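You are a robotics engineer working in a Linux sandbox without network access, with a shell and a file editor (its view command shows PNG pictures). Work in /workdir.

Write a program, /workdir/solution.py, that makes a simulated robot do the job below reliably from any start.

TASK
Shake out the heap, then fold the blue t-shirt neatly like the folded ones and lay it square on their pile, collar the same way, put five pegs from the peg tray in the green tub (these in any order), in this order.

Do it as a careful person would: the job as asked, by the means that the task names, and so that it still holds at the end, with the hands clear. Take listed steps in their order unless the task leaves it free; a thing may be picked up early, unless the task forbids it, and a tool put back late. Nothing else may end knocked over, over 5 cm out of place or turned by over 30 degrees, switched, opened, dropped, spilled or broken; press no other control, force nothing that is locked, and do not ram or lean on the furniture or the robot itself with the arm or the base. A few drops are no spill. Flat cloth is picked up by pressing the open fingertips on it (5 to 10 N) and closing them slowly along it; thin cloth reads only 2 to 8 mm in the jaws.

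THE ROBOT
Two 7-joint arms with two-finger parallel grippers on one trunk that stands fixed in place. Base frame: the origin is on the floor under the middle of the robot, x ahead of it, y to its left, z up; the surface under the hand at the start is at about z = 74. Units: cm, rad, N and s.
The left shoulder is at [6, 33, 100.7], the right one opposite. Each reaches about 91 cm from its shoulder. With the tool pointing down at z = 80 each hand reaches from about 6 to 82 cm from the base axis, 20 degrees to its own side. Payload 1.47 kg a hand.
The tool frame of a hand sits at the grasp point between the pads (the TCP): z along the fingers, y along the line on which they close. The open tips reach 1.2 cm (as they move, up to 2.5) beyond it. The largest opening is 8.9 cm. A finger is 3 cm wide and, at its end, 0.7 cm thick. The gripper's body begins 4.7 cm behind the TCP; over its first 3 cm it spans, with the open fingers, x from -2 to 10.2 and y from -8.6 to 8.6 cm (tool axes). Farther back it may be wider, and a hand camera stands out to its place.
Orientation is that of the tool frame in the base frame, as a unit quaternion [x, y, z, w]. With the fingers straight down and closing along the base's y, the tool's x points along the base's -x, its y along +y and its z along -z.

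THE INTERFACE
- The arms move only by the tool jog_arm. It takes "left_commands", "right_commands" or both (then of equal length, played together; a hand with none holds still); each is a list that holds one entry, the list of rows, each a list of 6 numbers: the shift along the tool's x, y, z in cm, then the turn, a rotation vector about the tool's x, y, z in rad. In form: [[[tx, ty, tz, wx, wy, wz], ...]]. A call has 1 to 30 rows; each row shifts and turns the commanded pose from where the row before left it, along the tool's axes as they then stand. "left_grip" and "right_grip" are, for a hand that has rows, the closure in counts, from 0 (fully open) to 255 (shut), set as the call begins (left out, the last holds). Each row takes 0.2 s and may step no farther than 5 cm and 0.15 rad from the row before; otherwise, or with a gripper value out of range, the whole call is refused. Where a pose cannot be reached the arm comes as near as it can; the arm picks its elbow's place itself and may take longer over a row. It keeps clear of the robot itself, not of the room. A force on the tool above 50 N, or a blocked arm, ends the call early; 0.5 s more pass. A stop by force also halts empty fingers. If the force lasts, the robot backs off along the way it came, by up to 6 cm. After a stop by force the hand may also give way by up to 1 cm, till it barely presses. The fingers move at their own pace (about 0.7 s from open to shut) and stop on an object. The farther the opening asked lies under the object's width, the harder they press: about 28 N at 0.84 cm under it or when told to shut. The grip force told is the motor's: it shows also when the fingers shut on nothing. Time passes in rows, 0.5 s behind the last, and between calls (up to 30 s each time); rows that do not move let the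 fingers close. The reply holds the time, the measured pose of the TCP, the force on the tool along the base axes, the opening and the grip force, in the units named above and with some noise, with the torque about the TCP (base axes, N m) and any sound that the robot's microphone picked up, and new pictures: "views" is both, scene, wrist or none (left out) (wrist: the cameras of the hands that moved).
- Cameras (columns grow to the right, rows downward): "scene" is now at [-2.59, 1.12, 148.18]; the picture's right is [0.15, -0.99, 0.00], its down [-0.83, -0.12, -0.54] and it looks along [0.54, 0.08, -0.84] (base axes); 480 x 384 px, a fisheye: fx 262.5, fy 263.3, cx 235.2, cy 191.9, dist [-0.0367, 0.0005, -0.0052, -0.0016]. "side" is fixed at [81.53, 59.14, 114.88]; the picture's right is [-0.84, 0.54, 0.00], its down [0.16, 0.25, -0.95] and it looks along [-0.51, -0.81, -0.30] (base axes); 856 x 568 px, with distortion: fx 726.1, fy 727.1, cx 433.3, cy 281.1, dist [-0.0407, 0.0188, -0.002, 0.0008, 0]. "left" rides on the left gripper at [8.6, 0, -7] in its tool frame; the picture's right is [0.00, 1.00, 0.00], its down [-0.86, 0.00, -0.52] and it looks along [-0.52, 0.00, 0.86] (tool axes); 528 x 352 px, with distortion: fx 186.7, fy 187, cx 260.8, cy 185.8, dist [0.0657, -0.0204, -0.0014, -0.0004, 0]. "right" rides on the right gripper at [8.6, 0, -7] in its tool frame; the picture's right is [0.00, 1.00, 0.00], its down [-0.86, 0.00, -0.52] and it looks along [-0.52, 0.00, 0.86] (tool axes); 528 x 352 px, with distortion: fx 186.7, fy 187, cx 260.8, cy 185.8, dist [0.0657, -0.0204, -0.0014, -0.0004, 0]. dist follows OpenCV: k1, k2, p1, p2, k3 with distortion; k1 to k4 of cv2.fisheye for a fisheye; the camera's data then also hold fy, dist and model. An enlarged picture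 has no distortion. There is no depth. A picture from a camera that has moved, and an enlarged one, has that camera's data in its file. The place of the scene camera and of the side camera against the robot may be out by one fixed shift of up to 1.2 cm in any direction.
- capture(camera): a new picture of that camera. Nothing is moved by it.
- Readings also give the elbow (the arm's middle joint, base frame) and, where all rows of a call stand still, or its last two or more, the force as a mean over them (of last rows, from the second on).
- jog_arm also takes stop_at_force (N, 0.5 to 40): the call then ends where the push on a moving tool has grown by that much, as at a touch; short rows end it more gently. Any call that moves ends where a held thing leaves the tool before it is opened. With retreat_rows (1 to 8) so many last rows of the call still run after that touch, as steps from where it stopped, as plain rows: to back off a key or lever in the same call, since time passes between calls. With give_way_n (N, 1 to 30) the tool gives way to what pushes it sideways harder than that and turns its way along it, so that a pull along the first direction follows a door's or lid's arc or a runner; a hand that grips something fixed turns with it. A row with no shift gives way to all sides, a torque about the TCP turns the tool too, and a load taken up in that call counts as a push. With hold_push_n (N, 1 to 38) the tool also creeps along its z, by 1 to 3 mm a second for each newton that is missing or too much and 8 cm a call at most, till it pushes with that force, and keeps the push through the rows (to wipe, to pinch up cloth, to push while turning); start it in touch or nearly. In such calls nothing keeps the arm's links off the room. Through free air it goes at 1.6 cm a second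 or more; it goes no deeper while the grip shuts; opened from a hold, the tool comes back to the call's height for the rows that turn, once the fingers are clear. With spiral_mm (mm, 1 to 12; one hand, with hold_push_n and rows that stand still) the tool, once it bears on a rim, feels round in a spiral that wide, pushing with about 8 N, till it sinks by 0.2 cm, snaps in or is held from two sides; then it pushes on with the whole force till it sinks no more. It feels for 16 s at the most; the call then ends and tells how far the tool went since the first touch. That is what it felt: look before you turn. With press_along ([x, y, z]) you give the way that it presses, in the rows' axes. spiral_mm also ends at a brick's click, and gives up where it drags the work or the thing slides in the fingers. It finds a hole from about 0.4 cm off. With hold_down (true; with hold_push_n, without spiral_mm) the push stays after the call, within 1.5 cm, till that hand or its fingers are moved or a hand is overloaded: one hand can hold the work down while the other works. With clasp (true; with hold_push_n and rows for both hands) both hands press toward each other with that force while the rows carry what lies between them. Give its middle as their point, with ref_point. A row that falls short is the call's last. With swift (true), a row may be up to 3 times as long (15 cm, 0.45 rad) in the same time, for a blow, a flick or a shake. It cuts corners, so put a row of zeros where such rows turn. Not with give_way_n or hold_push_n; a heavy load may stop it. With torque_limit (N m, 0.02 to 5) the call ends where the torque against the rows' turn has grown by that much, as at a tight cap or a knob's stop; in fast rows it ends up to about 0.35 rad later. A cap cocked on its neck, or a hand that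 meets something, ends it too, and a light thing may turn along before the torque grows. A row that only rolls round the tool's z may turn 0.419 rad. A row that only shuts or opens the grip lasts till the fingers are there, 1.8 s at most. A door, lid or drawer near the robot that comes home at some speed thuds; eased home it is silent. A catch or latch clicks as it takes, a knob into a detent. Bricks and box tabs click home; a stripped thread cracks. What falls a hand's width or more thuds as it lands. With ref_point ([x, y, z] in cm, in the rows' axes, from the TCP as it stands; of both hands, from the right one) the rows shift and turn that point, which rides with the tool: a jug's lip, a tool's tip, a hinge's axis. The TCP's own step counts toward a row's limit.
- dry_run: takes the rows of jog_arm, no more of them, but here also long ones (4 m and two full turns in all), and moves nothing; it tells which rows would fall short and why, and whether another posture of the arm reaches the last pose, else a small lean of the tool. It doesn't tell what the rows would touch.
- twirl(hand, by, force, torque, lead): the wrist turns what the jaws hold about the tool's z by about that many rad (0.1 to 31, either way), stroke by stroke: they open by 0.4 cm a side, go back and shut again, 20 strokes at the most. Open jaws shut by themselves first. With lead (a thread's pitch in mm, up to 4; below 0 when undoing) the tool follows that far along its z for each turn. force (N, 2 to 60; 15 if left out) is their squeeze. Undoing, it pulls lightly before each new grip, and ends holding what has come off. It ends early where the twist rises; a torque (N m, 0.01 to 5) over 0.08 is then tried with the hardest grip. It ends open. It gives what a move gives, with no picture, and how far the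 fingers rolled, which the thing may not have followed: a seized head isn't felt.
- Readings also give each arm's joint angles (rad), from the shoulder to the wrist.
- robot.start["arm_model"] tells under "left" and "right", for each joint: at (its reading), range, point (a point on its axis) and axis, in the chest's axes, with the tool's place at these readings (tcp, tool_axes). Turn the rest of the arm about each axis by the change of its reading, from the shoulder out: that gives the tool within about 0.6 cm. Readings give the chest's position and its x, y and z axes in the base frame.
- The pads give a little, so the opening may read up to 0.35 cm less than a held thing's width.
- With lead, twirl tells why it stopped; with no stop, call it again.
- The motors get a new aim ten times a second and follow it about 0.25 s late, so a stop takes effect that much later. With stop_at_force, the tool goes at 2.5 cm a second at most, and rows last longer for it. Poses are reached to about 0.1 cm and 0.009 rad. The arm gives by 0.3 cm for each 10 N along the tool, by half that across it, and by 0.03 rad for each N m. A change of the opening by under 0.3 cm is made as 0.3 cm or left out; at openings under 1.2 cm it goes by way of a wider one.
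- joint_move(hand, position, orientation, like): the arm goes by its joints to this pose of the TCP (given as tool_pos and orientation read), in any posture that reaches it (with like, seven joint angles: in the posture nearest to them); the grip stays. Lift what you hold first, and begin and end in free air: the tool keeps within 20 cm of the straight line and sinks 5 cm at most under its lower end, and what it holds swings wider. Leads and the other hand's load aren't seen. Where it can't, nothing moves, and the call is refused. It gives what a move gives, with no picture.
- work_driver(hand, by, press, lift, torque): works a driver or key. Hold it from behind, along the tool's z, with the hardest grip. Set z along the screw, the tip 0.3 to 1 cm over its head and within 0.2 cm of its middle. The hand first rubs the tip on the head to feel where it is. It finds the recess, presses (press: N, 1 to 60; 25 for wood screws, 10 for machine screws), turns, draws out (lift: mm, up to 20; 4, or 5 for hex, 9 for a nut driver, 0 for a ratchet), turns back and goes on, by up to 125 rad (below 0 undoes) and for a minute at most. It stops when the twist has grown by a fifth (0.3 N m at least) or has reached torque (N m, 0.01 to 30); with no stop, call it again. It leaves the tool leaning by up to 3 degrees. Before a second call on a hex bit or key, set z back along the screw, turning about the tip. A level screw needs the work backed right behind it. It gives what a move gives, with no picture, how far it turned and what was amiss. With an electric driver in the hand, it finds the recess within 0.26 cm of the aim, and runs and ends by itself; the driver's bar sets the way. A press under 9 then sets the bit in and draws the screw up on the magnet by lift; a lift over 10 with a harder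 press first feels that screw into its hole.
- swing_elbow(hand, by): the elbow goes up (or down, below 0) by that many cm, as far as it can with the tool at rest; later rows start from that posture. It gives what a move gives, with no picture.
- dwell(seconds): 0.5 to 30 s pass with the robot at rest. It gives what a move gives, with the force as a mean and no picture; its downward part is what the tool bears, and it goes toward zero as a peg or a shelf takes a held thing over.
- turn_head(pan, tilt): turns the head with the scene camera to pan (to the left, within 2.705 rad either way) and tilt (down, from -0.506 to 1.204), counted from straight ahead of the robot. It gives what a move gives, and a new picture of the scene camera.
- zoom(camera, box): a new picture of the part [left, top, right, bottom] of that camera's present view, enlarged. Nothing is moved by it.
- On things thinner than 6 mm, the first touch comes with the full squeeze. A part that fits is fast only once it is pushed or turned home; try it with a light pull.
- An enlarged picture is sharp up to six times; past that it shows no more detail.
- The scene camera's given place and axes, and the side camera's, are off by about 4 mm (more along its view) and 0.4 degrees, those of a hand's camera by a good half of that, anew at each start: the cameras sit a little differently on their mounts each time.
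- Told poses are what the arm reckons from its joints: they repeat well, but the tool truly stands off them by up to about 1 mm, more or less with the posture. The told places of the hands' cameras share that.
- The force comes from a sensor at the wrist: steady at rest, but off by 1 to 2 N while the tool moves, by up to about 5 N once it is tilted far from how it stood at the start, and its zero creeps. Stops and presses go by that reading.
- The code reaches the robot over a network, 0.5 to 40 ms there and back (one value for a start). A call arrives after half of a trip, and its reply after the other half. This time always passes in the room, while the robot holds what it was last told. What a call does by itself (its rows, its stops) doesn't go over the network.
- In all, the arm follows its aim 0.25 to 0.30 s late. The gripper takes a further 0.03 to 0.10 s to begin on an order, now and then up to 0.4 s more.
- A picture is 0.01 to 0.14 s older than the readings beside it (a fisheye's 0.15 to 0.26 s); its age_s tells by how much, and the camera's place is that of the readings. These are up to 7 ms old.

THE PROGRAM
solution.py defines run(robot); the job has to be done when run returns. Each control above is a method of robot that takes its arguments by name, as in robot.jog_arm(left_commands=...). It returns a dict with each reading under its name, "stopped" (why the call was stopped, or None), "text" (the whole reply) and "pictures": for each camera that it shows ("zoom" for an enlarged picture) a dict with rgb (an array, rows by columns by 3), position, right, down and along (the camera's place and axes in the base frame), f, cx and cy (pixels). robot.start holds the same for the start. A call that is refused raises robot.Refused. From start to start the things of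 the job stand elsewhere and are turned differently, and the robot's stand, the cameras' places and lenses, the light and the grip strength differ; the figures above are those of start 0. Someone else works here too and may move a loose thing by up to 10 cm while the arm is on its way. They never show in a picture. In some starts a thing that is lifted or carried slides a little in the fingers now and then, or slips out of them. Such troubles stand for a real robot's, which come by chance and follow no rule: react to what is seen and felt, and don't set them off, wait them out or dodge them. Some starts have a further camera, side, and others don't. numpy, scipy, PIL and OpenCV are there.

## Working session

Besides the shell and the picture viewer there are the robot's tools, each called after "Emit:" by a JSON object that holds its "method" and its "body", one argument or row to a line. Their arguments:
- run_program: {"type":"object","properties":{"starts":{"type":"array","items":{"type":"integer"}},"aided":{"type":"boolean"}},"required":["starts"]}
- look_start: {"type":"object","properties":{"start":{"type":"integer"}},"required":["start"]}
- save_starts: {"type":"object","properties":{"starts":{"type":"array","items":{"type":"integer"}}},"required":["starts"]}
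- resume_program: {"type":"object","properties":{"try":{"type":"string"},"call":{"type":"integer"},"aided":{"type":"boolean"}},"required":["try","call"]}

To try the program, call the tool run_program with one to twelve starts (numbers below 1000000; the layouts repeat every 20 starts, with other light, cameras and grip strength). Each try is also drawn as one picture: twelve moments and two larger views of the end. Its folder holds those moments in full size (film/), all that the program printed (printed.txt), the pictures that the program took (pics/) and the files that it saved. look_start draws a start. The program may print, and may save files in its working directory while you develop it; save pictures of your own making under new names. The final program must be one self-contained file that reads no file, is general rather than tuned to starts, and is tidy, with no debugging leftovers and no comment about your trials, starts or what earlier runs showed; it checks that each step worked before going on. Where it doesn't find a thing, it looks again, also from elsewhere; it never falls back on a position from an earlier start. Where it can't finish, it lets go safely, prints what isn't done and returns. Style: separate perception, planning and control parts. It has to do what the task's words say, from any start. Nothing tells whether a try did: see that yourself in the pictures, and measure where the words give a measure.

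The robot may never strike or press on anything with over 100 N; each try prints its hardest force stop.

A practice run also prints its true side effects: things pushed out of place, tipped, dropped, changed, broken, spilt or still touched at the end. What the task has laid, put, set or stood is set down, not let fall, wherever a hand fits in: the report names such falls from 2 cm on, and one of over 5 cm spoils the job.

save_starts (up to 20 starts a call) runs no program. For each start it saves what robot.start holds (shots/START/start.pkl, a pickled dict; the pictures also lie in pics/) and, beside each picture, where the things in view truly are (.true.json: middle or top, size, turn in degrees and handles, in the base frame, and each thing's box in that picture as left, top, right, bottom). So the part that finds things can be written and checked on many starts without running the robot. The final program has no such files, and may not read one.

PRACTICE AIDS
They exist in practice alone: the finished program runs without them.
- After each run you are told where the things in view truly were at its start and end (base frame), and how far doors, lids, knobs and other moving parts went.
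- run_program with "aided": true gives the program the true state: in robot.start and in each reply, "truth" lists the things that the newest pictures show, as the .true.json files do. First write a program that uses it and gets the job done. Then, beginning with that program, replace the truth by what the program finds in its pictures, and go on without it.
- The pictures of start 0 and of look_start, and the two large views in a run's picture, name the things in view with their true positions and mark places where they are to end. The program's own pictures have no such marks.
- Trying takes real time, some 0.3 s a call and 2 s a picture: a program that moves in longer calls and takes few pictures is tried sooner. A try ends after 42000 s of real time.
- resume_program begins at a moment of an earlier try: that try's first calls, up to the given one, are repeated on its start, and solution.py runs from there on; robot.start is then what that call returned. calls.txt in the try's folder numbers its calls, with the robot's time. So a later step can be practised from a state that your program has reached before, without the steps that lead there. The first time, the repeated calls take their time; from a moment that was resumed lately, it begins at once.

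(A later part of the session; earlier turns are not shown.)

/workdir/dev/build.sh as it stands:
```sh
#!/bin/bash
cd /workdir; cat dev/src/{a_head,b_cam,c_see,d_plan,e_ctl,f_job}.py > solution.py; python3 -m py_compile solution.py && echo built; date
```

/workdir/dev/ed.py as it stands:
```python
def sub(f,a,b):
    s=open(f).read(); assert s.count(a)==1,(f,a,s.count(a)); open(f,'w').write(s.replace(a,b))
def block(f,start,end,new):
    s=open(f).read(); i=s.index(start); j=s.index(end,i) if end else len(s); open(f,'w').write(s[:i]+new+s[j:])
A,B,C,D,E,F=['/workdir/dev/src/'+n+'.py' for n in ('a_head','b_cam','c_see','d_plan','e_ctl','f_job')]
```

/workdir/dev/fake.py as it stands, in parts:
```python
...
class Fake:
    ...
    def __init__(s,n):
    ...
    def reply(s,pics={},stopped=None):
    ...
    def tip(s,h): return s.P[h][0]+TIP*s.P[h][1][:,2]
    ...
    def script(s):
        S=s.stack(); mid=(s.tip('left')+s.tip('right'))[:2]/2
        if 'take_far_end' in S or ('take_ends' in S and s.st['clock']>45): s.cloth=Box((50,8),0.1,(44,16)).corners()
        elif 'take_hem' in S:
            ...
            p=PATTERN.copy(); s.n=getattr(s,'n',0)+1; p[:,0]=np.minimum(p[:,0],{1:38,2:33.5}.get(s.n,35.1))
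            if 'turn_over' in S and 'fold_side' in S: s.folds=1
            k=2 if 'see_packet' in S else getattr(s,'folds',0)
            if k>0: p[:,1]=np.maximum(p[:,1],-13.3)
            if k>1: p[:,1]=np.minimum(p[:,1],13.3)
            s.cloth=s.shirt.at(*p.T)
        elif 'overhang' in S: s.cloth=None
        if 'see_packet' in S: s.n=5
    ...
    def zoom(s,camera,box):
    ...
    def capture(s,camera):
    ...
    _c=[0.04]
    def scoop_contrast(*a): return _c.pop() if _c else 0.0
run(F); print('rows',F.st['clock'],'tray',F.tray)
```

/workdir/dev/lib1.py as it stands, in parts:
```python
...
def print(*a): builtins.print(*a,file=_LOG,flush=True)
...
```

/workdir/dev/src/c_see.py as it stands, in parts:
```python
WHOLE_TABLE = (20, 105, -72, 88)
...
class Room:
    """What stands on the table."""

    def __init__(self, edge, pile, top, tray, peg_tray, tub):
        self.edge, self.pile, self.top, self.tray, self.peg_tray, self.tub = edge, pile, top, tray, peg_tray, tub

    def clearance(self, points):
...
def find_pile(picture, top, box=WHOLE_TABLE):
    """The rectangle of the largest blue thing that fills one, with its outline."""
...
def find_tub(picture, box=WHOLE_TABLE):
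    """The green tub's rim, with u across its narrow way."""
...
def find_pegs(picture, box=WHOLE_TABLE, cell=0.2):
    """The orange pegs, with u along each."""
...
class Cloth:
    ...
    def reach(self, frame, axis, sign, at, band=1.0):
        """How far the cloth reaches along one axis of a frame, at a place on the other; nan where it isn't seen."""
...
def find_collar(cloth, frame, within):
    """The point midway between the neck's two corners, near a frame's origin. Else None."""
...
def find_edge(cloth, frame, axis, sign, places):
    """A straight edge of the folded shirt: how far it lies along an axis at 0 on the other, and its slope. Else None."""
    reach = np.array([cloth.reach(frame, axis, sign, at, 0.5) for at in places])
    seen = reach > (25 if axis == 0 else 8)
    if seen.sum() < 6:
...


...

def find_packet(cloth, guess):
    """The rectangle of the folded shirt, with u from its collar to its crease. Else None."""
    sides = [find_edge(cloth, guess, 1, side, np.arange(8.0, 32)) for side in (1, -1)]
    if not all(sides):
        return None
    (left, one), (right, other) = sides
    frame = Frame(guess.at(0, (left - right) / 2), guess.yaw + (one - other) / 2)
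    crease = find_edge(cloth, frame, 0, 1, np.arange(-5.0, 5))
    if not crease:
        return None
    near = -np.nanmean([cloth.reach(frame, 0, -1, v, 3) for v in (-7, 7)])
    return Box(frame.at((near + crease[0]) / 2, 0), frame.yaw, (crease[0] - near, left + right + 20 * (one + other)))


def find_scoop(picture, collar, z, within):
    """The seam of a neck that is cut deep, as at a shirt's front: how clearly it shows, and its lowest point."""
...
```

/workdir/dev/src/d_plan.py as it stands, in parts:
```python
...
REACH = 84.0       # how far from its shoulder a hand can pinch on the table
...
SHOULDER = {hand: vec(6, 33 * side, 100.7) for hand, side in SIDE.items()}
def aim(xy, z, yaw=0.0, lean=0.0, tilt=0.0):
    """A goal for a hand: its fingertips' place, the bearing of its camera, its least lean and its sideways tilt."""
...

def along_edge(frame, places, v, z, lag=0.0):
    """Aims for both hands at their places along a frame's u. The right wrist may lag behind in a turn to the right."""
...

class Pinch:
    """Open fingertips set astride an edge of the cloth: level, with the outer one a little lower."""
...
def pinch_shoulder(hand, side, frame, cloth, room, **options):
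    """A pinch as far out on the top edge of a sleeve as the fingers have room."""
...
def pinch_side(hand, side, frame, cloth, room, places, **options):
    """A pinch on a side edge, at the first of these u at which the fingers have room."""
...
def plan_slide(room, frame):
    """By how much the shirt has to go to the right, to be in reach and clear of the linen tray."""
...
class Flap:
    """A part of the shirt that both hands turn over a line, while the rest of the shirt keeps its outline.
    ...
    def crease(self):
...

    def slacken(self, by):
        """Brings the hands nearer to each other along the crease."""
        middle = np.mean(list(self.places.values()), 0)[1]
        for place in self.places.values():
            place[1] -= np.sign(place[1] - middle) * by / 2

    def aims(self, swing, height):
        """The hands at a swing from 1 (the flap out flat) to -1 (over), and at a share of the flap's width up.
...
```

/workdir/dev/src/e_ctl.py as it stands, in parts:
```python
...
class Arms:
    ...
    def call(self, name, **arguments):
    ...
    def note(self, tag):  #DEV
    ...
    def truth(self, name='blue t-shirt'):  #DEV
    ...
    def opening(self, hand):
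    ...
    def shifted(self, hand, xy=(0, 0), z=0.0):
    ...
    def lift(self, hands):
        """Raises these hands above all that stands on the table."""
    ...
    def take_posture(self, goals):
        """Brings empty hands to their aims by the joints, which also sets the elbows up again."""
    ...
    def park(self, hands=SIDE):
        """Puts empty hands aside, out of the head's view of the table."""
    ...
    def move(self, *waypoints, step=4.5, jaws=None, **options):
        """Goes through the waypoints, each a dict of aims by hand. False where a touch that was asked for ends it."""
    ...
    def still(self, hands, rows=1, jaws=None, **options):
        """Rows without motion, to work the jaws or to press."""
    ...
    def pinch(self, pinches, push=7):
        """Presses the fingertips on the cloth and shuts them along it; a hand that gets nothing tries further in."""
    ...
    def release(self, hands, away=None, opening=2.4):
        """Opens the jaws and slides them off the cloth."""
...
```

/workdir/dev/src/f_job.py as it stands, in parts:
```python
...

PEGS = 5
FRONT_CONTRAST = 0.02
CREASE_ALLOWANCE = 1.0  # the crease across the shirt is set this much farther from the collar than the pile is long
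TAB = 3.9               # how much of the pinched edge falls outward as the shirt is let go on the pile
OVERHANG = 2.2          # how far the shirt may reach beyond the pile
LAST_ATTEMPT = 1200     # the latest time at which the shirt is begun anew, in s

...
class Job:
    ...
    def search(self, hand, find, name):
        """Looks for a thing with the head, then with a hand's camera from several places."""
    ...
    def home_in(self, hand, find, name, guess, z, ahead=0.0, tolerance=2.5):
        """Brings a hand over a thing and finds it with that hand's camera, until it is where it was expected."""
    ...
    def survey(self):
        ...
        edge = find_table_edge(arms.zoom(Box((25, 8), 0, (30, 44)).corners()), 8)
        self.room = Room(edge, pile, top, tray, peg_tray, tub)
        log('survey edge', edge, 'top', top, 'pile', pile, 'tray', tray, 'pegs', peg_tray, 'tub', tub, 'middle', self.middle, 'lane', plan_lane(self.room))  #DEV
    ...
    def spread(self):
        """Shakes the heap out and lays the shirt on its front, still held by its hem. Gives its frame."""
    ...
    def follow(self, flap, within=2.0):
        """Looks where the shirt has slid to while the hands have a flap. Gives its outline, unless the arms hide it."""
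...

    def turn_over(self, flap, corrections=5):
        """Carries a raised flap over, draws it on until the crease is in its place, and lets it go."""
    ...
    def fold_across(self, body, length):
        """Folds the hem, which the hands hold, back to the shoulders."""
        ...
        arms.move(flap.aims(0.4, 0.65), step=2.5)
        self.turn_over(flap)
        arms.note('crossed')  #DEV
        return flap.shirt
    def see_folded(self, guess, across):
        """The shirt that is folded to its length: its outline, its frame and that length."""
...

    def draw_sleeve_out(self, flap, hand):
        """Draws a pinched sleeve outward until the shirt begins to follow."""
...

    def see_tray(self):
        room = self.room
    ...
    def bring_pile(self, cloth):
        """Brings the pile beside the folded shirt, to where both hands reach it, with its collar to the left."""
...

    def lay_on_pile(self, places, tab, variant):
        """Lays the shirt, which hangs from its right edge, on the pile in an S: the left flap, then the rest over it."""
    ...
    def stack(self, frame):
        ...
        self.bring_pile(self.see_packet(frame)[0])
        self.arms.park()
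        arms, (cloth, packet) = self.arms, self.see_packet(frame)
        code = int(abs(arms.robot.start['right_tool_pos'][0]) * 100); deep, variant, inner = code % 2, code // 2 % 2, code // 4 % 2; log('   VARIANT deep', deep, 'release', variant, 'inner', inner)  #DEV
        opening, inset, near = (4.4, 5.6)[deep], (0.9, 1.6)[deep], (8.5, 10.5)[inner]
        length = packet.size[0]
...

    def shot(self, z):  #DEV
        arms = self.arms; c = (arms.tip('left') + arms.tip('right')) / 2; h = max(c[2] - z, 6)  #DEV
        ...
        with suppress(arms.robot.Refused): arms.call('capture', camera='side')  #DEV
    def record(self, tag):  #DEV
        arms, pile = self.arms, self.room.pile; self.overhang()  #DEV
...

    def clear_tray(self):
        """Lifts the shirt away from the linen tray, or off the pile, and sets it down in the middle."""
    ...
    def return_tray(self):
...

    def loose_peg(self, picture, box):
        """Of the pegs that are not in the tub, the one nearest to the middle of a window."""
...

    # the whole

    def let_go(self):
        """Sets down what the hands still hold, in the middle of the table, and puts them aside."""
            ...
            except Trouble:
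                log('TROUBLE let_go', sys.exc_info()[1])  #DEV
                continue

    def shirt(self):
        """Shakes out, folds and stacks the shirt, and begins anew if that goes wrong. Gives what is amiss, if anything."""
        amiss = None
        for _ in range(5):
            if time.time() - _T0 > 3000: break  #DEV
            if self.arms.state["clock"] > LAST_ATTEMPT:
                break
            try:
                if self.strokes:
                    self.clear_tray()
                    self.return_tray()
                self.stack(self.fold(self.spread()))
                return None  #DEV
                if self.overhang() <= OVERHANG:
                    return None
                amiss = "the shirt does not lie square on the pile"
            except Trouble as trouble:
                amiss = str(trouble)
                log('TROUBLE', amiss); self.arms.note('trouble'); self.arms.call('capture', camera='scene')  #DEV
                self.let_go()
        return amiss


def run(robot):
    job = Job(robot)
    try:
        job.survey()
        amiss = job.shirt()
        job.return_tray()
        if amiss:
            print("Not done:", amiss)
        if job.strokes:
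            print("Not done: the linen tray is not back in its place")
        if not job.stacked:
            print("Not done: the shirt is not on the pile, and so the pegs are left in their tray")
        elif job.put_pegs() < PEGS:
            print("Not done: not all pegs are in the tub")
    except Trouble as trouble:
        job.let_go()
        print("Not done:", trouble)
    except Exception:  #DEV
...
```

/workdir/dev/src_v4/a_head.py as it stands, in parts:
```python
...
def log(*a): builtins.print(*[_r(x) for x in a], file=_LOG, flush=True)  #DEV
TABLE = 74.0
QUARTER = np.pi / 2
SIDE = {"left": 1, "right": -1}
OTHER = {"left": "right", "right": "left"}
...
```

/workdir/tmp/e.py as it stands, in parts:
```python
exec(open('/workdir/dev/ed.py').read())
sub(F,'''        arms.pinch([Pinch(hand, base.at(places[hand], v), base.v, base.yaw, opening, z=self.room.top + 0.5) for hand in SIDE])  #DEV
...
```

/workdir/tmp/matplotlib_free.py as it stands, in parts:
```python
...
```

View /workdir/tmp/a.png

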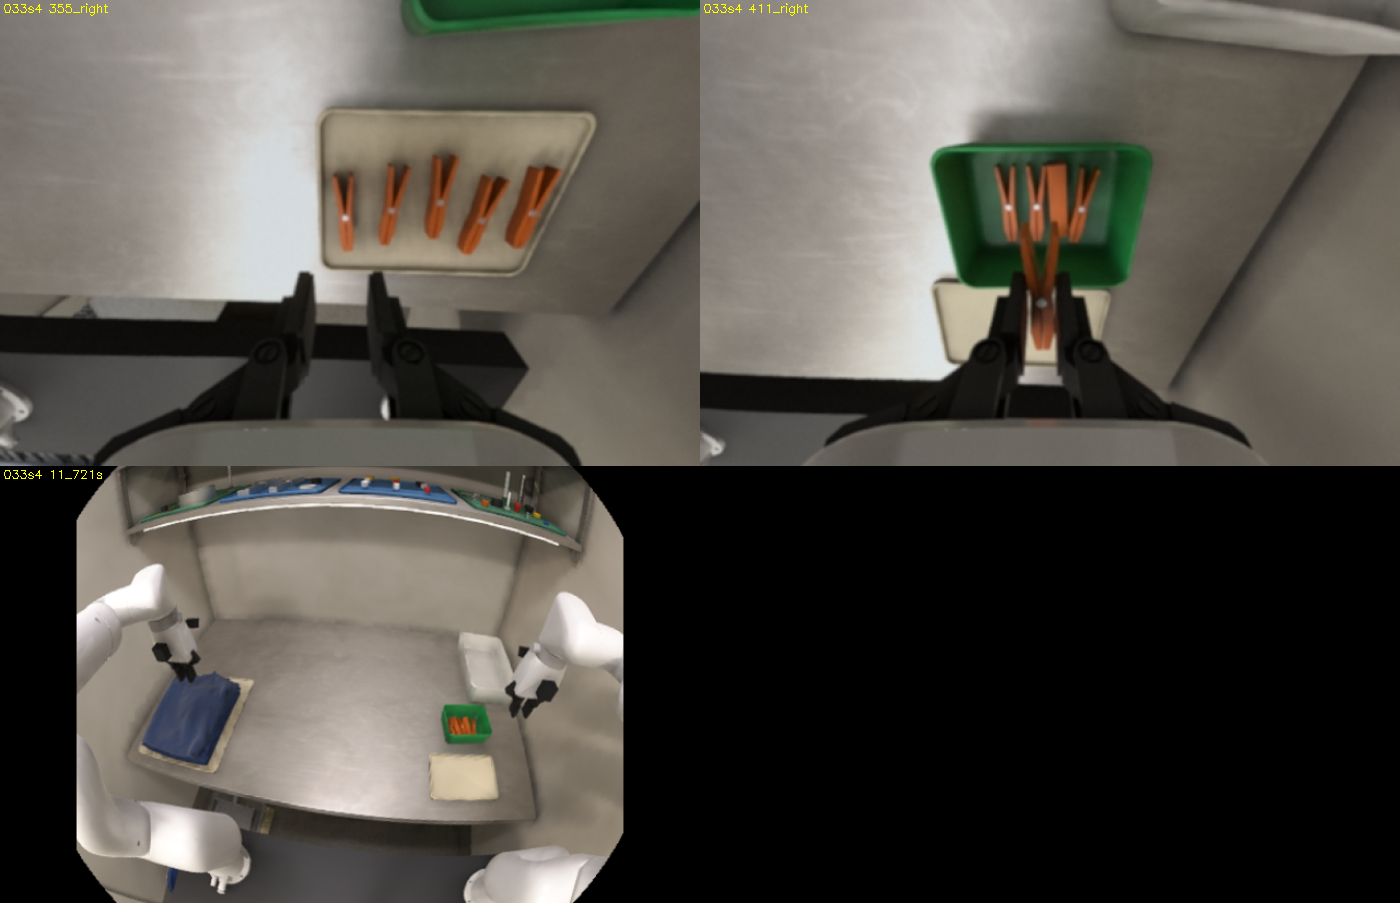

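```bash
cd /workdir && cat > /tmp/e3.py <<'EOF'
exec(open('/workdir/dev/ed.py').read())
# ---- perception
sub(C,'seen = reach > (25 if axis == 0 else 8)','seen = reach > (25 if axis == 0 else 5)')
block(C,'def find_packet','def find_scoop','''def find_packet(cloth, guess):
    """The rectangle of the folded shirt, with u along its right edge from the collar to the crease. Else None."""
    edge = find_edge(cloth, guess, 1, -1, np.arange(8.0, 32))
    if not edge:
        return None
    frame = Frame(guess.at(0, -edge[0]), guess.yaw - edge[1])
    near = -np.nanmean([cloth.reach(frame, 0, -1, v, 3.5) for v in (4, 17.5)])
    far = np.nanmedian([cloth.reach(frame, 0, 1, v) for v in range(7, 20, 2)])
    width = np.nanmedian([cloth.reach(frame, 1, 1, u) for u in range(8, 32, 2)])
    return None if np.isnan(near + far + width) else Box(frame.at((near + far) / 2, width / 2), frame.yaw, (far - near, width))


''')
# ---- planning
block(D,'def along_edge','class Pinch','''def along_edge(frame, places, v, z, lag=0.0, hanging=True):
    """Aims for both hands on an edge that runs along a frame's u. The right wrist may lag behind in a turn to the right.

    Each place is a u and how much deeper in the cloth than the other one it lies.
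    """
    return {hand: aim(frame.at(u, v - deeper * (not hanging)), z - deeper * hanging, frame.yaw + lag * (hand == "right"))
            for hand, (u, deeper) in places.items()}


''')
sub(D,'''    def slacken(self, by):
        """Brings the hands nearer to each other along the crease."""
        middle = np.mean(list(self.places.values()), 0)[1]
        for place in self.places.values():
            place[1] -= np.sign(place[1] - middle) * by / 2
''','''    def slacken(self, by, hands=SIDE):
        """Brings these hands nearer to the middle between both, along the crease."""
        middle = np.mean(list(self.places.values()), 0)[1]
        for hand in hands:
            self.places[hand][1] -= np.sign(self.places[hand][1] - middle) * by / len(hands)
''')
# ---- job
block(F,'    def draw_sleeve_out','    def see_tray','''    def pinch_flap(self, cloth, frame, length, hand, offset):
        """Pinches the side that lies toward a hand: that hand at its far corner, the other one at its sleeve."""
        side, outline = SIDE[hand], frame.local(cloth.points)
        end = np.nanmin([cloth.reach(frame, 0, 1, side * 19), length + 2])
        corner = pinch_side(hand, side, frame, cloth, self.room, np.arange(end - 2.4, end - 9, -0.5),
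                            yaw=frame.yaw, opening=4.4, z=TABLE + 0.3)
        sleeve = pinch_shoulder(OTHER[hand], side, frame, cloth, self.room, opening=4.4, lean=0.5)
        self.arms.pinch([sleeve, corner])
        flap = Flap(frame, Frame((0, side * offset), side * QUARTER), sorted((-side * 7, -side * (length - 2))), 2,
                    rest=outline[side * outline[:, 1] < 3])
        flap.hold(hand, corner.point - 1.8 * corner.outward, *corner.aim[3:5])
        flap.hold(sleeve.hand, sleeve.point, *sleeve.aim[3:5])
        return flap

    def draw_sleeve_out(self, flap):
        """Draws the right sleeve outward until the shirt begins to follow."""
        arms, before = self.arms, flap.crease
        outward = unit(before.u + 0.25 * flap.shirt.u)
        arms.move({"left": arms.shifted("left", z=3.5), "right": arms.shifted("right", z=0.6)})
        level = flap.shirt.local(arms.tip("left")[:2])[0]
        start = flap.shirt.at(level, 0)
        for _ in range(4):
            goal = arms.shifted("left", 2 * outward)
            if (goal[:2] - start) @ before.u > 33 or norm(goal[:2] - SHOULDER["left"][:2]) > REACH + 2:
                break
            arms.move({"left": goal}, step=1)
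            self.follow(flap)
            if (flap.shirt.at(level, 0) - start) @ before.u > 0.4:
                break
        flap.hold("left", arms.tip("left")[:2] + 0.5 * before.u, *arms.aims["left"][3:5])
        arms.note('sleeve out'); log('   places', flap.places)  #DEV

    def slide_right(self, flap, shift):
        """Draws the whole shirt to the right by its raised flap."""
        flat = flap.aims(1, 0)
        raised = lambda by: {hand: goal + vec(0, -by, 8, 0, 0, 0) for hand, goal in flat.items()}
        self.arms.move(raised(-3.5), raised(shift - 2.8), step=1.6)
        flap.shirt = Frame(flap.shirt.origin - [0, shift], flap.shirt.yaw)
        self.arms.note('slid'); log('   shift', shift, 'expected', flap.shirt)  #DEV
        self.follow(flap, 5)

    def fold_right(self, frame, offset):
        """Folds the right side in, with its sleeve, at an offset from the collar's middle."""
        flap = self.pinch_flap(*self.see_folded(frame, (-18, 18)), "right", offset)
        self.draw_sleeve_out(flap)
        flap.slacken(0.6)
        shift = plan_slide(self.room, flap.shirt)
        if shift > 1.5:
            self.slide_right(flap, shift)
        else:
            self.arms.move(flap.aims(0.8, 0.4), step=2.2)
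        flap.slacken(1.3, ["right"])
        self.turn_over(flap, corrections=5)
        self.arms.note('side right')  #DEV
        return flap.shirt

    def fold(self, frame):
        """Folds the shirt to the size of the pile. Gives its frame, and the offset and the slope of its right edge."""
        length, width = self.room.pile.size + ALLOWANCE
        offset = width / 2 - TAB
        frame = self.fold_right(self.fold_across(frame, length), offset - 0.7)
        cloth, frame, length = self.see_folded(frame, (-2, 19))
        edge = find_edge(cloth, frame, 1, -1, np.arange(8.0, 32))
        log('   right edge', edge)  #DEV
        if not edge or abs(edge[0] + 12 * edge[1] - offset) > 4 or abs(edge[1]) > 0.2:
            raise Trouble("the first side did not stay folded")
        flap = self.pinch_flap(cloth, frame, length, "left", width / 2)
        flap.slacken(1)
        self.arms.move(flap.aims(0.8, 0.4), step=2.2)
        self.turn_over(flap, corrections=0)
        self.arms.note('side left')  #DEV
        return frame, edge

    # stacking

    def see_packet(self, frame):
        """The outline and the rectangle of the folded shirt."""
        cloth = self.see(TABLE + 1)
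        packet = find_packet(cloth, frame)
        log('   packet', packet, 'collar', packet and find_collar(cloth, frame, 5), 'gap', packet and packet.gap(cloth.points).max())  #DEV
        if not packet or np.any(np.abs(packet.size - self.room.pile.size - [1.3, 0]) > [3, 7]):
            raise Trouble("the shirt is not folded to the size of the pile")
        return cloth, packet

''')
sub(F,'def turn_over(self, flap, corrections=5):','def turn_over(self, flap, corrections):')
sub(F,'''        self.turn_over(flap)
''','''        self.turn_over(flap, corrections=5)
''')
block(F,'CREASE_ALLOWANCE = 1.0','TAB = 3.9','''ALLOWANCE = vec(1.0, 1.3)  # the creases are set this much farther apart than the pile is long and wide
''')
block(F,'    def lay_on_pile','    def shot','''    def pinch_packet(self, frame, slope):
        """Pinches the folded shirt's right edge through all its layers. Gives a frame along that edge and the places."""
        self.arms.park()
        cloth, packet = self.see_packet(frame)
        length = packet.size[0]
        points = {hand: packet.at(u, 1.6 - cloth.reach(packet, 1, -1, u, 1.5))
                  for hand, u in (("left", self.near - length / 2), ("right", length / 2 - 3))}
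        if np.isnan(list(points.values())).any():
            raise Trouble("the folded shirt's edge is not in sight")
        edge = Frame((points["left"] + points["right"]) / 2, packet.yaw + slope / 2)
        base = Frame(edge.at(edge.local(packet.origin)[0], 0), edge.yaw)
        self.arms.pinch([Pinch(hand, point, -base.v, base.yaw, 5.6, z=TABLE + 0.5) for hand, point in points.items()])
        return base, {hand: base.local(point) for hand, point in points.items()}

    def lay_on_pile(self, places, neck):
        """Lays the shirt, which hangs from its right edge, on the pile in an S: the left flap, then the rest over it.

        The neck hangs so far below the fingertips.
        """
        arms, pile, top = self.arms, self.room.pile, self.room.top
        base, half = Frame(pile.at(0.3, 0), pile.yaw - np.pi), (pile.size + ALLOWANCE)[1] / 2
        end = half - TAB + np.clip((neck - half + TAB) / 2, -1.2, 1.2)
        turning, height = -half - 1, end + half + 1.5
        hold = lambda v, z, lag=0.3, hanging=True: along_edge(base, places, v, top + z, lag, hanging)
        arms.move(hold(turning + 45 - height, 45), step=2)
        arms.still(SIDE, 3)
        arms.note('above'); log('   neck', neck, 'end', end, places); self.shot(top + 22)  #DEV
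        arms.move(hold(turning, height), step=1.5)
        arms.note('turning'); self.shot(top + 12)  #DEV
        arms.move(hold(end - 6, 8.2, 0.15, False), hold(end, 2.2, 0, False), step=1.5)
        arms.note('put'); self.shot(top + 3)  #DEV
        arms.release(SIDE, opening=2.6)
        self.stacked = True
        arms.move(hold(end + 3.5, 4.2, 0, False), hold(half + 2, 12, 0, False), step=1.2)

    def stack(self, frame, edge):
        """Lifts the folded shirt by its right edge and lays it on the pile, which turns its front up."""
        self.bring_pile(self.see_packet(frame)[0])
        offset, slope = edge
        base, places = self.pinch_packet(frame, slope)
        self.arms.move(along_edge(base, places, 2, TABLE + 7),
                       along_edge(Frame(base.at(-2, 11), -0.3), places, 0, TABLE + 25),
                       along_edge(Frame((46, base.origin[1] + 20), -1), places, 0, TABLE + 46, 0.15), step=2)
        self.arms.note('packet hang'); self.shot(TABLE + 25)  #DEV
        self.lay_on_pile(places, offset + 11 * slope - 0.2)

''')
block(F,'    def record(self','    def clear_tray','''    def inspect(self):
        """Looks at the stack from above its collar and from above its other half. Gives what is amiss, or None."""
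        arms, pile, top = self.arms, self.room.pile, self.room.top
        arms.lift(SIDE)
        arms.park(["right"])
        arms.still(["left"], jaws=8)
        pictures = []
        for u in (9, -11):
            arms.take_posture({"left": aim(pile.at(u, 0), top + 27, pile.yaw)})
            pictures.append(arms.capture("left"))
        contrast, scoop = find_scoop(pictures[0], Frame(pile.at(pile.size[0] / 2, 0), pile.yaw + np.pi), top + 2, 8)
        beyond = max(find_overhang(picture, pile, top + 2, end) for picture, end in zip(pictures, (1, -1)))
        log('   STACK scoop', f'{contrast:.4f}', scoop, 'beyond', beyond)  #DEV
        arms.zoom(Box(pile.origin, 0, (50, 46)).corners()); arms.note('released'); log('     ', arms.truth(), [t for t in arms.reply.get('truth', []) if 'folded' in t['name']][:1])  #DEV
        with suppress(arms.robot.Refused): arms.call('capture', camera='side')  #DEV
        if contrast < 0.6 * FRONT_CONTRAST or abs(scoop[1]) > COLLAR_OFFSET:
            return "the shirt's collar is not in the middle on top"
        return "the shirt does not lie square on the pile" if beyond > OVERHANG else None

''')
sub(F,'LAST_ATTEMPT = 1200','COLLAR_OFFSET = 3.6     # how far its neckline may lie off the middle\nLAST_ATTEMPT = 1200')
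sub(C,'def find_scoop','''def find_overhang(picture, pile, z, end):
    """How far the cloth reaches beyond the sides and one end of the pile, in that half of it."""
    stack = find_pile(picture, z, window(pile.origin, 32))
    if not stack:
        return np.inf
    local = pile.local(stack.outline)
    half = local[end * local[:, 0] > 0]
    log('      beyond end,left,right', vec((end * half[:, 0]).max() - pile.size[0] / 2, half[:, 1].max() - pile.size[1] / 2, -half[:, 1].min() - pile.size[1] / 2))  #DEV
    return float((np.abs(half) - pile.size / 2).max())


def find_scoop''')
block(F,'    def loose_peg(self','    # the whole','''    def loose_pegs(self, picture, box=WHOLE_TABLE):
        """The pegs that are not in the tub, the one nearest to the middle of a window first."""
        pegs = find_pegs(picture, box, 0.1 if box[1] - box[0] < 50 else 0.2)
        return sorted((peg for peg in pegs if self.room.tub.gap(peg.origin) > 0.5),
                      key=lambda peg: norm(peg.origin - [np.mean(box[:2]), np.mean(box[2:])]))

    def see_pegs(self, closely):
        """The loose pegs as the head sees them; where it sees none, a hand's camera may look again."""
        arms, room = self.arms, self.room
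        arms.park()
        picture = arms.zoom(Box(room.peg_tray.origin + [10, 8], 0, (52, 64)).corners())
        room.tub = find_tub(picture) or room.tub
        pegs = self.loose_pegs(picture)
        if closely and not pegs:
            with suppress(Trouble):
                return self.search("right", self.loose_pegs, "a peg")
        return pegs

    def move_peg(self, guess, slot):
        """Puts the loose peg that is nearest to a guess in the tub. Tells whether it got there."""
        arms, room = self.arms, self.room
        nearest = lambda picture, box: next(iter(self.loose_pegs(picture, box)), None)
        peg = self.home_in("right", nearest, "a peg", guess, TABLE + 12, tolerance=1.2)[0]
        arms.move({"right": aim(peg.origin, TABLE + 3.5, peg.yaw)}, jaws={"right": 3.2})
        arms.move({"right": aim(peg.origin, TABLE + 0.8, peg.yaw)}, step=1.5, stop_at_force=6)
        if arms.tip("right")[2] < TABLE + 1.6:
            arms.still(["right"], jaws=0.8)
        arms.note('peg')  #DEV
        if not 1.1 < arms.opening("right") < 2.3:
            arms.still(["right"], jaws=3.2)
            return False
        arms.holding.add("right")
        room.tub = self.home_in("right", find_tub, "the tub", room.tub, TABLE + 13)[0]
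        place = lambda z: {"right": aim(room.tub.at(0, slot), z, room.tub.yaw)}
        arms.move(place(TABLE + 5))
        arms.move(place(TABLE + 0.8), step=1.5, stop_at_force=3)
        arrived = arms.opening("right") > 1.1
        arms.note('in tub')  #DEV
        arms.release(["right"], opening=2.6)
        arms.lift(["right"])
        return arrived

    def put_pegs(self):
        """Puts five pegs in the tub, with a look before each and after the last. Gives how many are known to be there."""
        done = 0
        for _ in range(3 * PEGS):
            loose = self.see_pegs(closely=done < PEGS)
            log('   loose pegs', len(loose), 'done', done)  #DEV
            done = min(done, max(self.room.pegs, PEGS) - len(loose))
            if done >= PEGS or not loose:
                break
            try:
                done += self.move_peg(loose[0], SLOTS[max(done, 0)])
            except Trouble:
                log('TROUBLE peg', sys.exc_info()[1])  #DEV
                self.let_go()
        self.arms.park()
        return done

''')
sub(F,'PEGS = 5\n','PEGS = 5\nSLOTS = (-2.6, 2.6, 0, -1.3, 1.3)  # where the pegs go, across the tub\n')
sub(C,'''    def __init__(self, edge, pile, top, tray, peg_tray, tub):
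        self.edge, self.pile, self.top, self.tray, self.peg_tray, self.tub = edge, pile, top, tray, peg_tray, tub
''','''    def __init__(self, edge, pile, top, tray, peg_tray, tub, pegs=0):
        self.edge, self.pile, self.top, self.tray = edge, pile, top, tray
        self.peg_tray, self.tub, self.pegs = peg_tray, tub, pegs
''')
sub(F,'Room(edge, pile, top, tray, peg_tray, tub)','Room(edge, pile, top, tray, peg_tray, tub, len(pegs))')
block(F,'    def shirt(self)',None,'''    def shirt(self):
        """Shakes out, folds and stacks the shirt, and begins anew if that goes wrong. Gives what is amiss, or None."""
        amiss = None
        for _ in range(5):
            if time.time() - _T0 > 3000: break  #DEV
            if self.arms.state["clock"] > LAST_ATTEMPT:
                break
            try:
                if self.strokes:
                    self.clear_tray()
                    self.return_tray()
                self.stack(*self.fold(self.spread()))
                amiss = self.inspect()
                if not amiss:
                    break
                log('AMISS', amiss)  #DEV
            except Trouble as trouble:
                amiss = str(trouble)
                log('TROUBLE', amiss); self.arms.note('trouble'); self.arms.call('capture', camera='scene')  #DEV
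                self.let_go()
        return amiss

    def attempt(self, step):
        """Does a step. Where it can't be done, lets go and gives the reason."""
        try:
            step()
        except Trouble as trouble:
            self.let_go()
            return str(trouble)
        return None

    def do(self):
        """Does the whole task. Gives what is not done."""
        lost = self.attempt(self.survey)
        if lost:
            return [lost, "the shirt is not folded", "the pegs are not in the tub"]
        undone = [self.shirt()]
        if self.attempt(self.return_tray):
            undone.append("the linen tray is not back in its place")
        if not self.stacked:
            undone.append("the shirt is not on the pile, and so the pegs are left in their tray")
        else:
            undone.append(self.attempt(self.put_pegs))
        return [reason for reason in undone if reason]


def run(robot):
    job = Job(robot)
    for reason in job.do():
        print("Not done:", reason)
    job.arms.note('end')  #DEV
_run = run  #DEV
def run(robot):  #DEV
    try: _run(robot)  #DEV
    except Exception: import traceback; log(traceback.format_exc()); print(traceback.format_exc())  #DEV
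''')
sub(F,'''with a look before each and after the last. Gives how many are known to be there."""''','''with a look before each and after the last."""''')
sub(F,'''        self.arms.park()
        return done
''','''        self.arms.park()
        if done < PEGS:
            raise Trouble("not all five pegs are known to lie in the tub")
''')
sub(F,'''                log('TROUBLE let_go', sys.exc_info()[1])  #DEV
''','''                log('TROUBLE let_go', sys.exc_info()[1])  #DEV
''')
EOF
python3 /tmp/e3.py && bash dev/build.sh && python3 - <<'EOF'
s=open('/workdir/dev/fake.py').read()
s=s.replace("if 'take_far_end' in S or ('take_ends' in S and s.st['clock']>45)","if 'take_ends' in S and s.st['clock']>45")
s=s.replace("if 'turn_over' in S and 'fold_side' in S: s.folds=1","if 'turn_over' in S and 'fold_right' in S: s.folds=1")
s=s.replace("np.maximum(p[:,1],-13.3)","np.maximum(p[:,1],-10.0)").replace("elif 'overhang' in S","elif 'inspect' in S")
s=s.replace("    def scoop_contrast(*a): return _c.pop() if _c else 0.0","    def find_scoop(*a): return (_c.pop() if _c else 0.04 if a[3]>3 else 0.0),vec(8,0)\nelse:\n    def find_scoop(*a): return (0.04 if a[3]>3 else 0.0),vec(8,0)\nVARIANTS[:]=[VARIANTS[int(os.environ.get('V',0))]]*4")
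open('/workdir/dev/fake.py','w').write(s)
EOF
CHECK=1 python3 dev/fake.py 2>&1 | cut -c1-200 | grep -v "span\|^      hem" | tail -120
```

```text
built
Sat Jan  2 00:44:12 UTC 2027
VARIANT 0 10.0
survey edge 24.0 top 78.4 pile <[51.9 60. ] 2.9 [34.  27.2]> tray <[51.9 60. ] 1.7 [36.  34.3]> pegs <[ 38. -28.] 4.0 [15.  21.2]> tub <[ 56. -26.] 5.7 [12.  15.1]> middle <[24.  12.7] 0.0 > lane <[29
   anchors [array([ 0.1, -0.1,  0. ]), array([0., 0., 0.])] [-0.1  0.   0.1] [-0.  0.  0.]
   pinch [['right', array([58.2, 17.6]), 9.25, 0.14, -0.22]]
[27 29.8s 5] shut L [ 42.  48. 102.] 8.0 [ 0.7 -1.3 -1.2] R [58.2 17.6 75.6] 0.5 [-0.7  1.3  1.2] j1j3 [-0.2 -0.2] [0.6 0.4]
[29 36.6s 5] hang L [ 42.  48. 102.] 8.0 [  0.3 -11.2  14.2] R [ 43.    8.7 152. ] 0.5 [ -0.3  11.2 -14.2] j1j3 [-0.2 -0.2] [0.6 0.4]
[30 41.9s 6] trailed L [ 42.  48. 102.] 8.0 [  9.8 -12.8  -2.1] R [79.  -0.3 94. ] 0.5 [-9.8 12.8  2.1] j1j3 [-0.2 -0.2] [0.6 0.4]
   pinch [['left', array([36.2, 10.9]), -108.59, 0.0, 0.07]]
[35 49.1s 6] shut L [36.2 10.9 75.4] 0.5 [ 5.  -1.3  2.2] R [79.  -0.3 94. ] 0.5 [-5.   1.3 -2.2] j1j3 [0.3 0.3] [0.6 0.4]
[45 66.5s 7] two-hand hang L [ 43.   42.8 143.5] 0.5 [-0.  -0.2 -0. ] R [ 43.  -17.4 143.5] 0.5 [0.  0.2 0. ] j1j3 [0.3 0.3] [0.6 0.4]
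[47 73.9s 8] laid L [78.  33.7 79. ] 0.5 [ 0. -0.  0.] R [78.  -8.3 79. ] 0.5 [-0.  0. -0.] j1j3 [0.3 0.3] [0.6 0.4]
   next sleeve keeper left left
   pinch [['left', array([43.3, 22.6]), 46.36, 0.0, -0.07]]
[54 82.7s 9] shut L [43.3 22.6 75.4] 0.5 [ 3.3 -3.   0.3] R [78.  -8.3 79. ] 0.5 [-3.3  3.  -0.3] j1j3 [0.1 0.1] [0.6 0.4]
[63 97.8s 10] two-hand hang L [ 43.   42.8 143.5] 0.5 [-0.  -0.2 -0. ] R [ 43.  -17.4 143.5] 0.5 [0.  0.2 0. ] j1j3 [0.1 0.1] [0.6 0.4]
[65 105.2s 10] laid L [78.  33.7 79. ] 0.5 [ 0. -0.  0.] R [78.  -8.3 79. ] 0.5 [-0.  0. -0.] j1j3 [0.1 0.1] [0.6 0.4]
   next HEM keeper None None
   pinch [['left', array([37.4, 32.3]), -0.08, 0.0, -0.07], ['right', array([ 37.4, -12.2]), -0.08, 0.0, 0.07]]
[73 116.5s 11] shut L [37.4 32.3 75.4] 0.5 [-0.  -2.8 -0. ] R [ 37.4 -12.2  75.4] 0.5 [0.  2.8 0. ] j1j3 [ 0. -0.] [0.3 0.3]
[81 129.5s 12] hem hang L [ 44.   38.7 143.5] 0.5 [-0.  -2.3 -0. ] R [ 44.   -7.7 143.5] 0.5 [0.  2.3 0. ] j1j3 [ 0. -0.] [0.3 0.3]
[82 136.0s 13] hem lay L [82.  38.7 88. ] 0.5 [-0.  -4.3 -0. ] R [82.  -7.7 88. ] 0.5 [0.  4.3 0. ] j1j3 [ 0. -0.] [0.3 0.3]
   collar [30.1 15.5]
   body <[30.1 15.5] -0.0 > width 46.56 shoulders [28.24, 28.84]
   FACING 0.0000 truth front None
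   beyond [-29.5   2.4   2.4   2.4   2.4   2.4   2.4   2.4   2.4   2.4   2.4   2.4   2.4   2.4   2.4   2.4   2.4   2.4   2.4]
   overshoot {'left': 2.4, 'right': 2.41} further {'left': -8, 'right': -8} tension 6.9
   beyond [-29.5  -2.1  -2.   -2.1  -2.1  -2.   -2.   -2.1  -2.1  -2.1  -2.1  -2.1  -2.1  -2.1  -2.1  -2.1  -2.1  -2.1  -2.1]
   overshoot {'left': -2.1, 'right': -2.07} further {'left': -3.93, 'right': -3.91} tension 5.65
   beyond [-29.5  -0.3  -0.3  -0.3  -0.3  -0.3  -0.3  -0.3  -0.3  -0.3  -0.3  -0.4  -0.4  -0.4  -0.4  -0.4  -0.4  -0.4  -0.4]
   overshoot {'left': -0.36, 'right': -0.34} further {'left': -9.5, 'right': -9.43} tension 4.8
[98 160.9s 17] crossed L [ 42.  48. 102.] 2.25 [ -0.  -31.2  -0. ] R [ 42. -32. 102.] 2.25 [ 0.  31.2  0. ] j1j3 [-0.2 -0.2] [0. 0.]
   located [29.8 15.4] [34.91, -0.0]
   folded <[29.8 15.4] 0.0 > length 34.91 [34.91, 34.91, 34.91, 34.91, 34.91] left [17.5, 24.83, 28.01, 28.07, 27.14, 23.33, 23.29] right [17.12, 24.53, 28.61, 27.93, 26.88, 23.12, 23.12]
   pinch [['left', array([ 44.1, -12.5]), -40.87, 0.5, 0.17], ['right', array([62.4, -6.9]), 0.0, 0.0, 0.07]]
[104 170.6s 18] shut L [ 44.1 -12.5  76.2] 0.5 [ 0.  0. -0.] R [62.4 -6.9 75.5] 0.5 [-0. -0.  0.] j1j3 [0.4 0.5] [0.2 0.2]
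   track <[29.8 15.4] 0.0 > fit 55 of 165 collar [29.8 15.4]
   track <[29.8 15.4] -0.0 > fit 51 of 165 collar [29.8 15.4]
[109 173.3s 19] sleeve out L [ 45.1 -16.4  79.7] 0.5 [ 0.  0. -0.] R [62.4 -6.9 76.1] 0.5 [-0. -0.  0.] j1j3 [0.4 0.5] [0.2 0.2]
   places {'right': array([10.8, 32.5]), 'left': array([22.7, 15.3])}
[110 176.4s 19] slid L [ 45.4 -24.5  82.9] 0.5 [ 0.  0. -0.] R [ 62.  -12.6  82.9] 0.5 [-0. -0.  0.] j1j3 [0.4 0.5] [0.2 0.2]
   shift 10.36 expected <[29.8  5. ] -0.0 >
   track <[29.8  6. ] 0.9 > fit 61 of 165 collar [29.8  5.9]
   FAKE close (11.1, array([50.3, -5. , 96.8]), array([61.3, -6.3, 96.9]), {'left': array([ 45.5, -10.3,  86.7,   0.3,   0.4,   0. ]), 'right': array([61.3, -6.3, 83.7,  0. ,  0. ,  0. ])})
   track <[29.8  6. ] 1.0 > fit 89 of 165 collar [29.8  6. ]
   beyond [0.2 0.2 0.1 0.1 0.1 0.2 0.2 0.2 0.2 0.  0.1 0.1 0.2]
   overshoot {'right': 0.14, 'left': 0.16} further {'left': -2, 'right': -2} tension 0.0
[120 192.4s 21] side right L [ 42.  48. 102.] 2.25 [ -0.  -31.2  -0. ] R [ 42. -32. 102.] 2.25 [ 0.  31.2  0. ] j1j3 [-0.2 -0.2] [0. 0.]
   located [29.8  6. ] [34.92, -0.0]
   folded <[29.8  6. ] 1.2 > length 34.93 [34.92, 34.98, 34.97, nan, nan] left [16.98, 24.78, 28.72, 28.12, 27.17, 23.4, 23.33] right [9.82, 9.84, 9.8, 9.89, 9.87, 9.85, 9.84]
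   right edge [9.73, 0.0]
   pinch [['right', array([43.3, 34.2]), 51.77, 0.5, -0.17], ['left', array([61.8, 29.1]), 1.22, 0.0, -0.07]]
[126 202.1s 22] shut L [61.8 29.1 75.5] 0.5 [-0.  0.  0.] R [43.3 34.2 76.2] 0.5 [ 0. -0. -0.] j1j3 [0. 0.] [0.8 0.5]
   FAKE close (11.4, array([ 58.2,  24.9, 100.1]), array([49.2, 24. , 93.1]), {'left': array([61.4, 24.3, 78.5,  0. ,  0. ,  0. ]), 'right': array([43.9, 27.8, 82.5,  0.1,  0.5,  0. ])})
[134 216.3s 23] side left L [ 42.  48. 102.] 2.25 [ -0.  -31.2  -0. ] R [ 42. -32. 102.] 2.25 [ 0.  31.2  0. ] j1j3 [-0.2 -0.2] [0. 0.]
   packet <[47.2  8.1] 1.0 [34.9 23.1]> collar [29.8  6. ] gap 0.11
   pile <[51.9 60. ] 2.9 [34.1 27.2]> tray <[51.9 60. ] 1.7 [36.1 34.3]>
[142 224.7s 24] rim L [38.5 42.5 74.5] 0.5 [  1.4 -28.8  10.6] R [ 42. -32. 102.] 2.25 [ -1.4  28.8 -10.6] j1j3 [-0.1  0. ] [0. 0.]
   FAKE tight left [31.  37.6 74.5  0.   0.   0.2] 0.0 j 4 0.15
[144 236.9s 26] slid tray L [72.3 30.3 74.5] 0.5 [-10.9 -22.4   9.9] R [ 42. -32. 102.] 2.25 [10.9 22.4 -9.9] j1j3 [-0.1  0. ] [0. 0.]
   torque [0.0, 0.0, 0.0] True None
[150 244.3s 26] rim L [51.1 60.5 74.5] 0.5 [ -4.2 -42.7  12.7] R [ 42. -32. 102.] 2.25 [  4.2  42.7 -12.7] j1j3 [-0.3 -0.4] [0. 0.]
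[151 250.8s 28] slid tray L [37.4 41.8 74.5] 0.5 [  1.8 -28.4  10.6] R [ 42. -32. 102.] 2.25 [ -1.8  28.4 -10.6] j1j3 [-0.3 -0.4] [0. 0.]
   torque [0.0, 0.0, 0.0] True None
[157 258.2s 28] rim L [71.6 41.2 74.5] 0.5 [-12.1 -29.8  11.2] R [ 42. -32. 102.] 2.25 [ 12.1  29.8 -11.2] j1j3 [-0.1 -0.1] [0. 0.]
[158 261.7s 29] slid tray L [61.6 41.2 74.5] 0.5 [ -7.7 -28.7  10.8] R [ 42. -32. 102.] 2.25 [  7.7  28.7 -10.8] j1j3 [-0.1 -0.1] [0. 0.]
   torque [0.0, 0.0, 0.0] True None
   pile <[44.5 41.5] 90.0 [34.  27.2]> tray <[44.5 41.5] 88.9 [36.1 34.3]>
   packet <[47.2  8.1] 1.1 [34.9 23.1]> collar [29.8  6. ] gap 0.16
   pinch [['left', array([40. , -1.9]), 1.23, 0.0, 0.07], ['right', array([61.9, -1.7]), 1.23, 0.0, 0.07]]
[170 279.3s 30] shut L [40.  -1.9 75.7] 0.5 [ 0.  0. -0.] R [61.9 -1.7 75.7] 0.5 [-0. -0.  0.] j1j3 [0.4 0.5] [0.3 0.3]
   FAKE close (12.3, array([ 46.3,  11.7, 115.5]), array([ 56.1,   4.4, 116.1]), {'left': array([ 39.4,  15.8, 106. ,  -0.5,   0. ,   0. ]), 'right': array([ 57.2,   5.2, 106.3,  -0.5,   0. ,   0. ])}
[171 285.2s 31] packet hang L [ 42.   24.4 119.9] 0.5 [ 0. -0.  0.] R [ 53.8   6.  120.1] 0.5 [-0.  0. -0.] j1j3 [0.4 0.5] [0.3 0.3]
[174 289.4s 31] above L [ 48.5  49.3 123.3] 0.5 [-0. -0.  0.] R [ 48.5  27.4 123.5] 0.5 [ 0.  0. -0.] j1j3 [0.4 0.5] [0.3 0.3]
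   neck 9.58 end 9.96 {'left': array([-7.5,  0.1]), 'right': array([14.4, -0.1])}
[176 293.7s 32] turning L [ 29.2  49.3 104. ] 0.5 [-0. -0.  0.] R [ 29.2  27.4 104.2] 0.5 [ 0.  0. -0.] j1j3 [0.4 0.5] [0.3 0.3]
[178 299.0s 32] put L [54.3 49.3 80.6] 0.5 [ 0. -0. -0.] R [54.5 27.4 80.6] 0.5 [-0.  0.  0.] j1j3 [0.4 0.5] [0.3 0.3]
      beyond end,left,right [ 0.  -0.8 -0.8]
      beyond end,left,right [-1.  -0.8 -0.8]
   STACK scoop 0.0400 [8. 0.] beyond 0.0
[188 310.6s 34] released L [ 44.5  30.5 105.4] 8.0 [ -0.7 -17.3  -0.9] R [ 42. -32. 102.] 2.66 [ 0.7 17.3  0.9] j1j3 [0. 0.] [0. 0.]
      None []
[192 315.8s 34] rim L [61.5 41.2 74.5] 0.5 [ -7.7 -28.7  10.8] R [ 42. -32. 102.] 2.66 [  7.7  28.7 -10.8] j1j3 [-0.1 -0.1] [0. 0.]
[193 319.3s 35] slid tray L [71.6 41.2 74.5] 0.5 [-12.1 -29.8  11.2] R [ 42. -32. 102.] 2.66 [ 12.1  29.8 -11.2] j1j3 [-0.1 -0.1] [0. 0.]
   torque [0.0, 0.0, 0.0] True None
[199 326.7s 35] rim L [37.4 41.8 74.5] 0.5 [  1.8 -28.4  10.6] R [ 42. -32. 102.] 2.66 [ -1.8  28.4 -10.6] j1j3 [-0.2 -0.2] [0. 0.]
[200 333.2s 37] slid tray L [51.1 60.5 74.5] 0.5 [ -4.2 -42.7  12.7] R [ 42. -32. 102.] 2.66 [  4.2  42.7 -12.7] j1j3 [-0.2 -0.2] [0. 0.]
   torque [0.0, 0.0, 0.0] True None
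[206 340.6s 37] rim L [72.4 30.2 74.5] 0.5 [-10.9 -22.4   9.9] R [ 42. -32. 102.] 2.66 [10.9 22.4 -9.9] j1j3 [0.1 0. ] [0. 0.]
   FAKE tight left [31.  37.6 74.5  0.   0.   0.2] 0.0 j 4 0.15
[208 352.8s 39] slid tray L [38.5 42.5 74.5] 0.5 [  1.4 -28.8  10.6] R [ 42. -32. 102.] 2.66 [ -1.4  28.8 -10.6] j1j3 [0.1 0. ] [0. 0.]
   torque [0.0, 0.0, 0.0] True None
   loose pegs 5 done 0
   FAKE peg off [-0. -0.]
[217 362.5s 40] peg L [ 42.  48. 102.] 2.25 [ -1.7 -24.   -9.6] R [ 37.2 -20.   74.8] 1.56 [ 1.7 24.   9.6] j1j3 [-0.2 -0.2] [0.2 0.2]
[222 367.1s 41] in tub L [ 42.  48. 102.] 2.25 [  5.7 -30.8 -10.9] R [ 56.2 -28.6  74.8] 1.56 [-5.7 30.8 10.9] j1j3 [-0.2 -0.2] [0.2 0.2]
   loose pegs 4 done 1
   FAKE peg off [0. 0.]
[231 375.4s 42] peg L [ 42.  48. 102.] 2.25 [ -1.6 -27.  -10.2] R [ 37.6 -24.   74.8] 1.56 [ 1.6 27.  10.2] j1j3 [-0.2 -0.2] [0. 0.]
[236 380.0s 43] in tub L [ 42.  48. 102.] 2.25 [  5.2 -27.  -10.3] R [ 55.7 -23.4  74.8] 1.56 [-5.2 27.  10.3] j1j3 [-0.2 -0.2] [0. 0.]
   loose pegs 3 done 2
   FAKE peg off [-0.  0.]
[245 388.1s 44] peg L [ 42.  48. 102.] 2.25 [ -1.6 -30.  -10.7] R [ 38.  -28.   74.8] 1.56 [ 1.6 30.  10.7] j1j3 [-0.2 -0.2] [0. 0.]
[250 392.7s 45] in tub L [ 42.  48. 102.] 2.25 [  5.5 -28.9 -10.6] R [ 56.  -26.   74.8] 1.56 [-5.5 28.9 10.6] j1j3 [-0.2 -0.2] [0. 0.]
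   loose pegs 2 done 3
   FAKE peg off [-0. -0.]
[259 400.8s 46] peg L [ 42.  48. 102.] 2.25 [ -1.5 -33.  -11.2] R [ 38.4 -32.   74.8] 1.56 [ 1.5 33.  11.2] j1j3 [-0.2 -0.2] [0. 0.]
[264 405.4s 46] in tub L [ 42.  48. 102.] 2.25 [  5.6 -29.9 -10.8] R [ 56.1 -27.3  74.8] 1.56 [-5.6 29.9 10.8] j1j3 [-0.2 -0.2] [0. 0.]
   loose pegs 1 done 4
   FAKE peg off [-0.  0.]
[273 413.5s 48] peg L [ 42.  48. 102.] 2.25 [ -1.4 -36.  -11.7] R [ 38.8 -36.   74.8] 1.56 [ 1.4 36.  11.7] j1j3 [-0.2 -0.2] [0. 0.]
[278 418.1s 48] in tub L [ 42.  48. 102.] 2.25 [  5.3 -27.9 -10.4] R [ 55.9 -24.7  74.8] 1.56 [-5.3 27.9 10.4] j1j3 [-0.2 -0.2] [0. 0.]
   loose pegs 0 done 5
[282 422.4s 49] end L [ 42.  48. 102.] 2.25 [ -0.  -31.2  -0. ] R [ 42. -32. 102.] 2.66 [ 0.  31.2  0. ] j1j3 [-0.2 -0.2] [0. 0.]
rows 422.4 tray <[52. 60.] 2.9 [39. 34.]>
```

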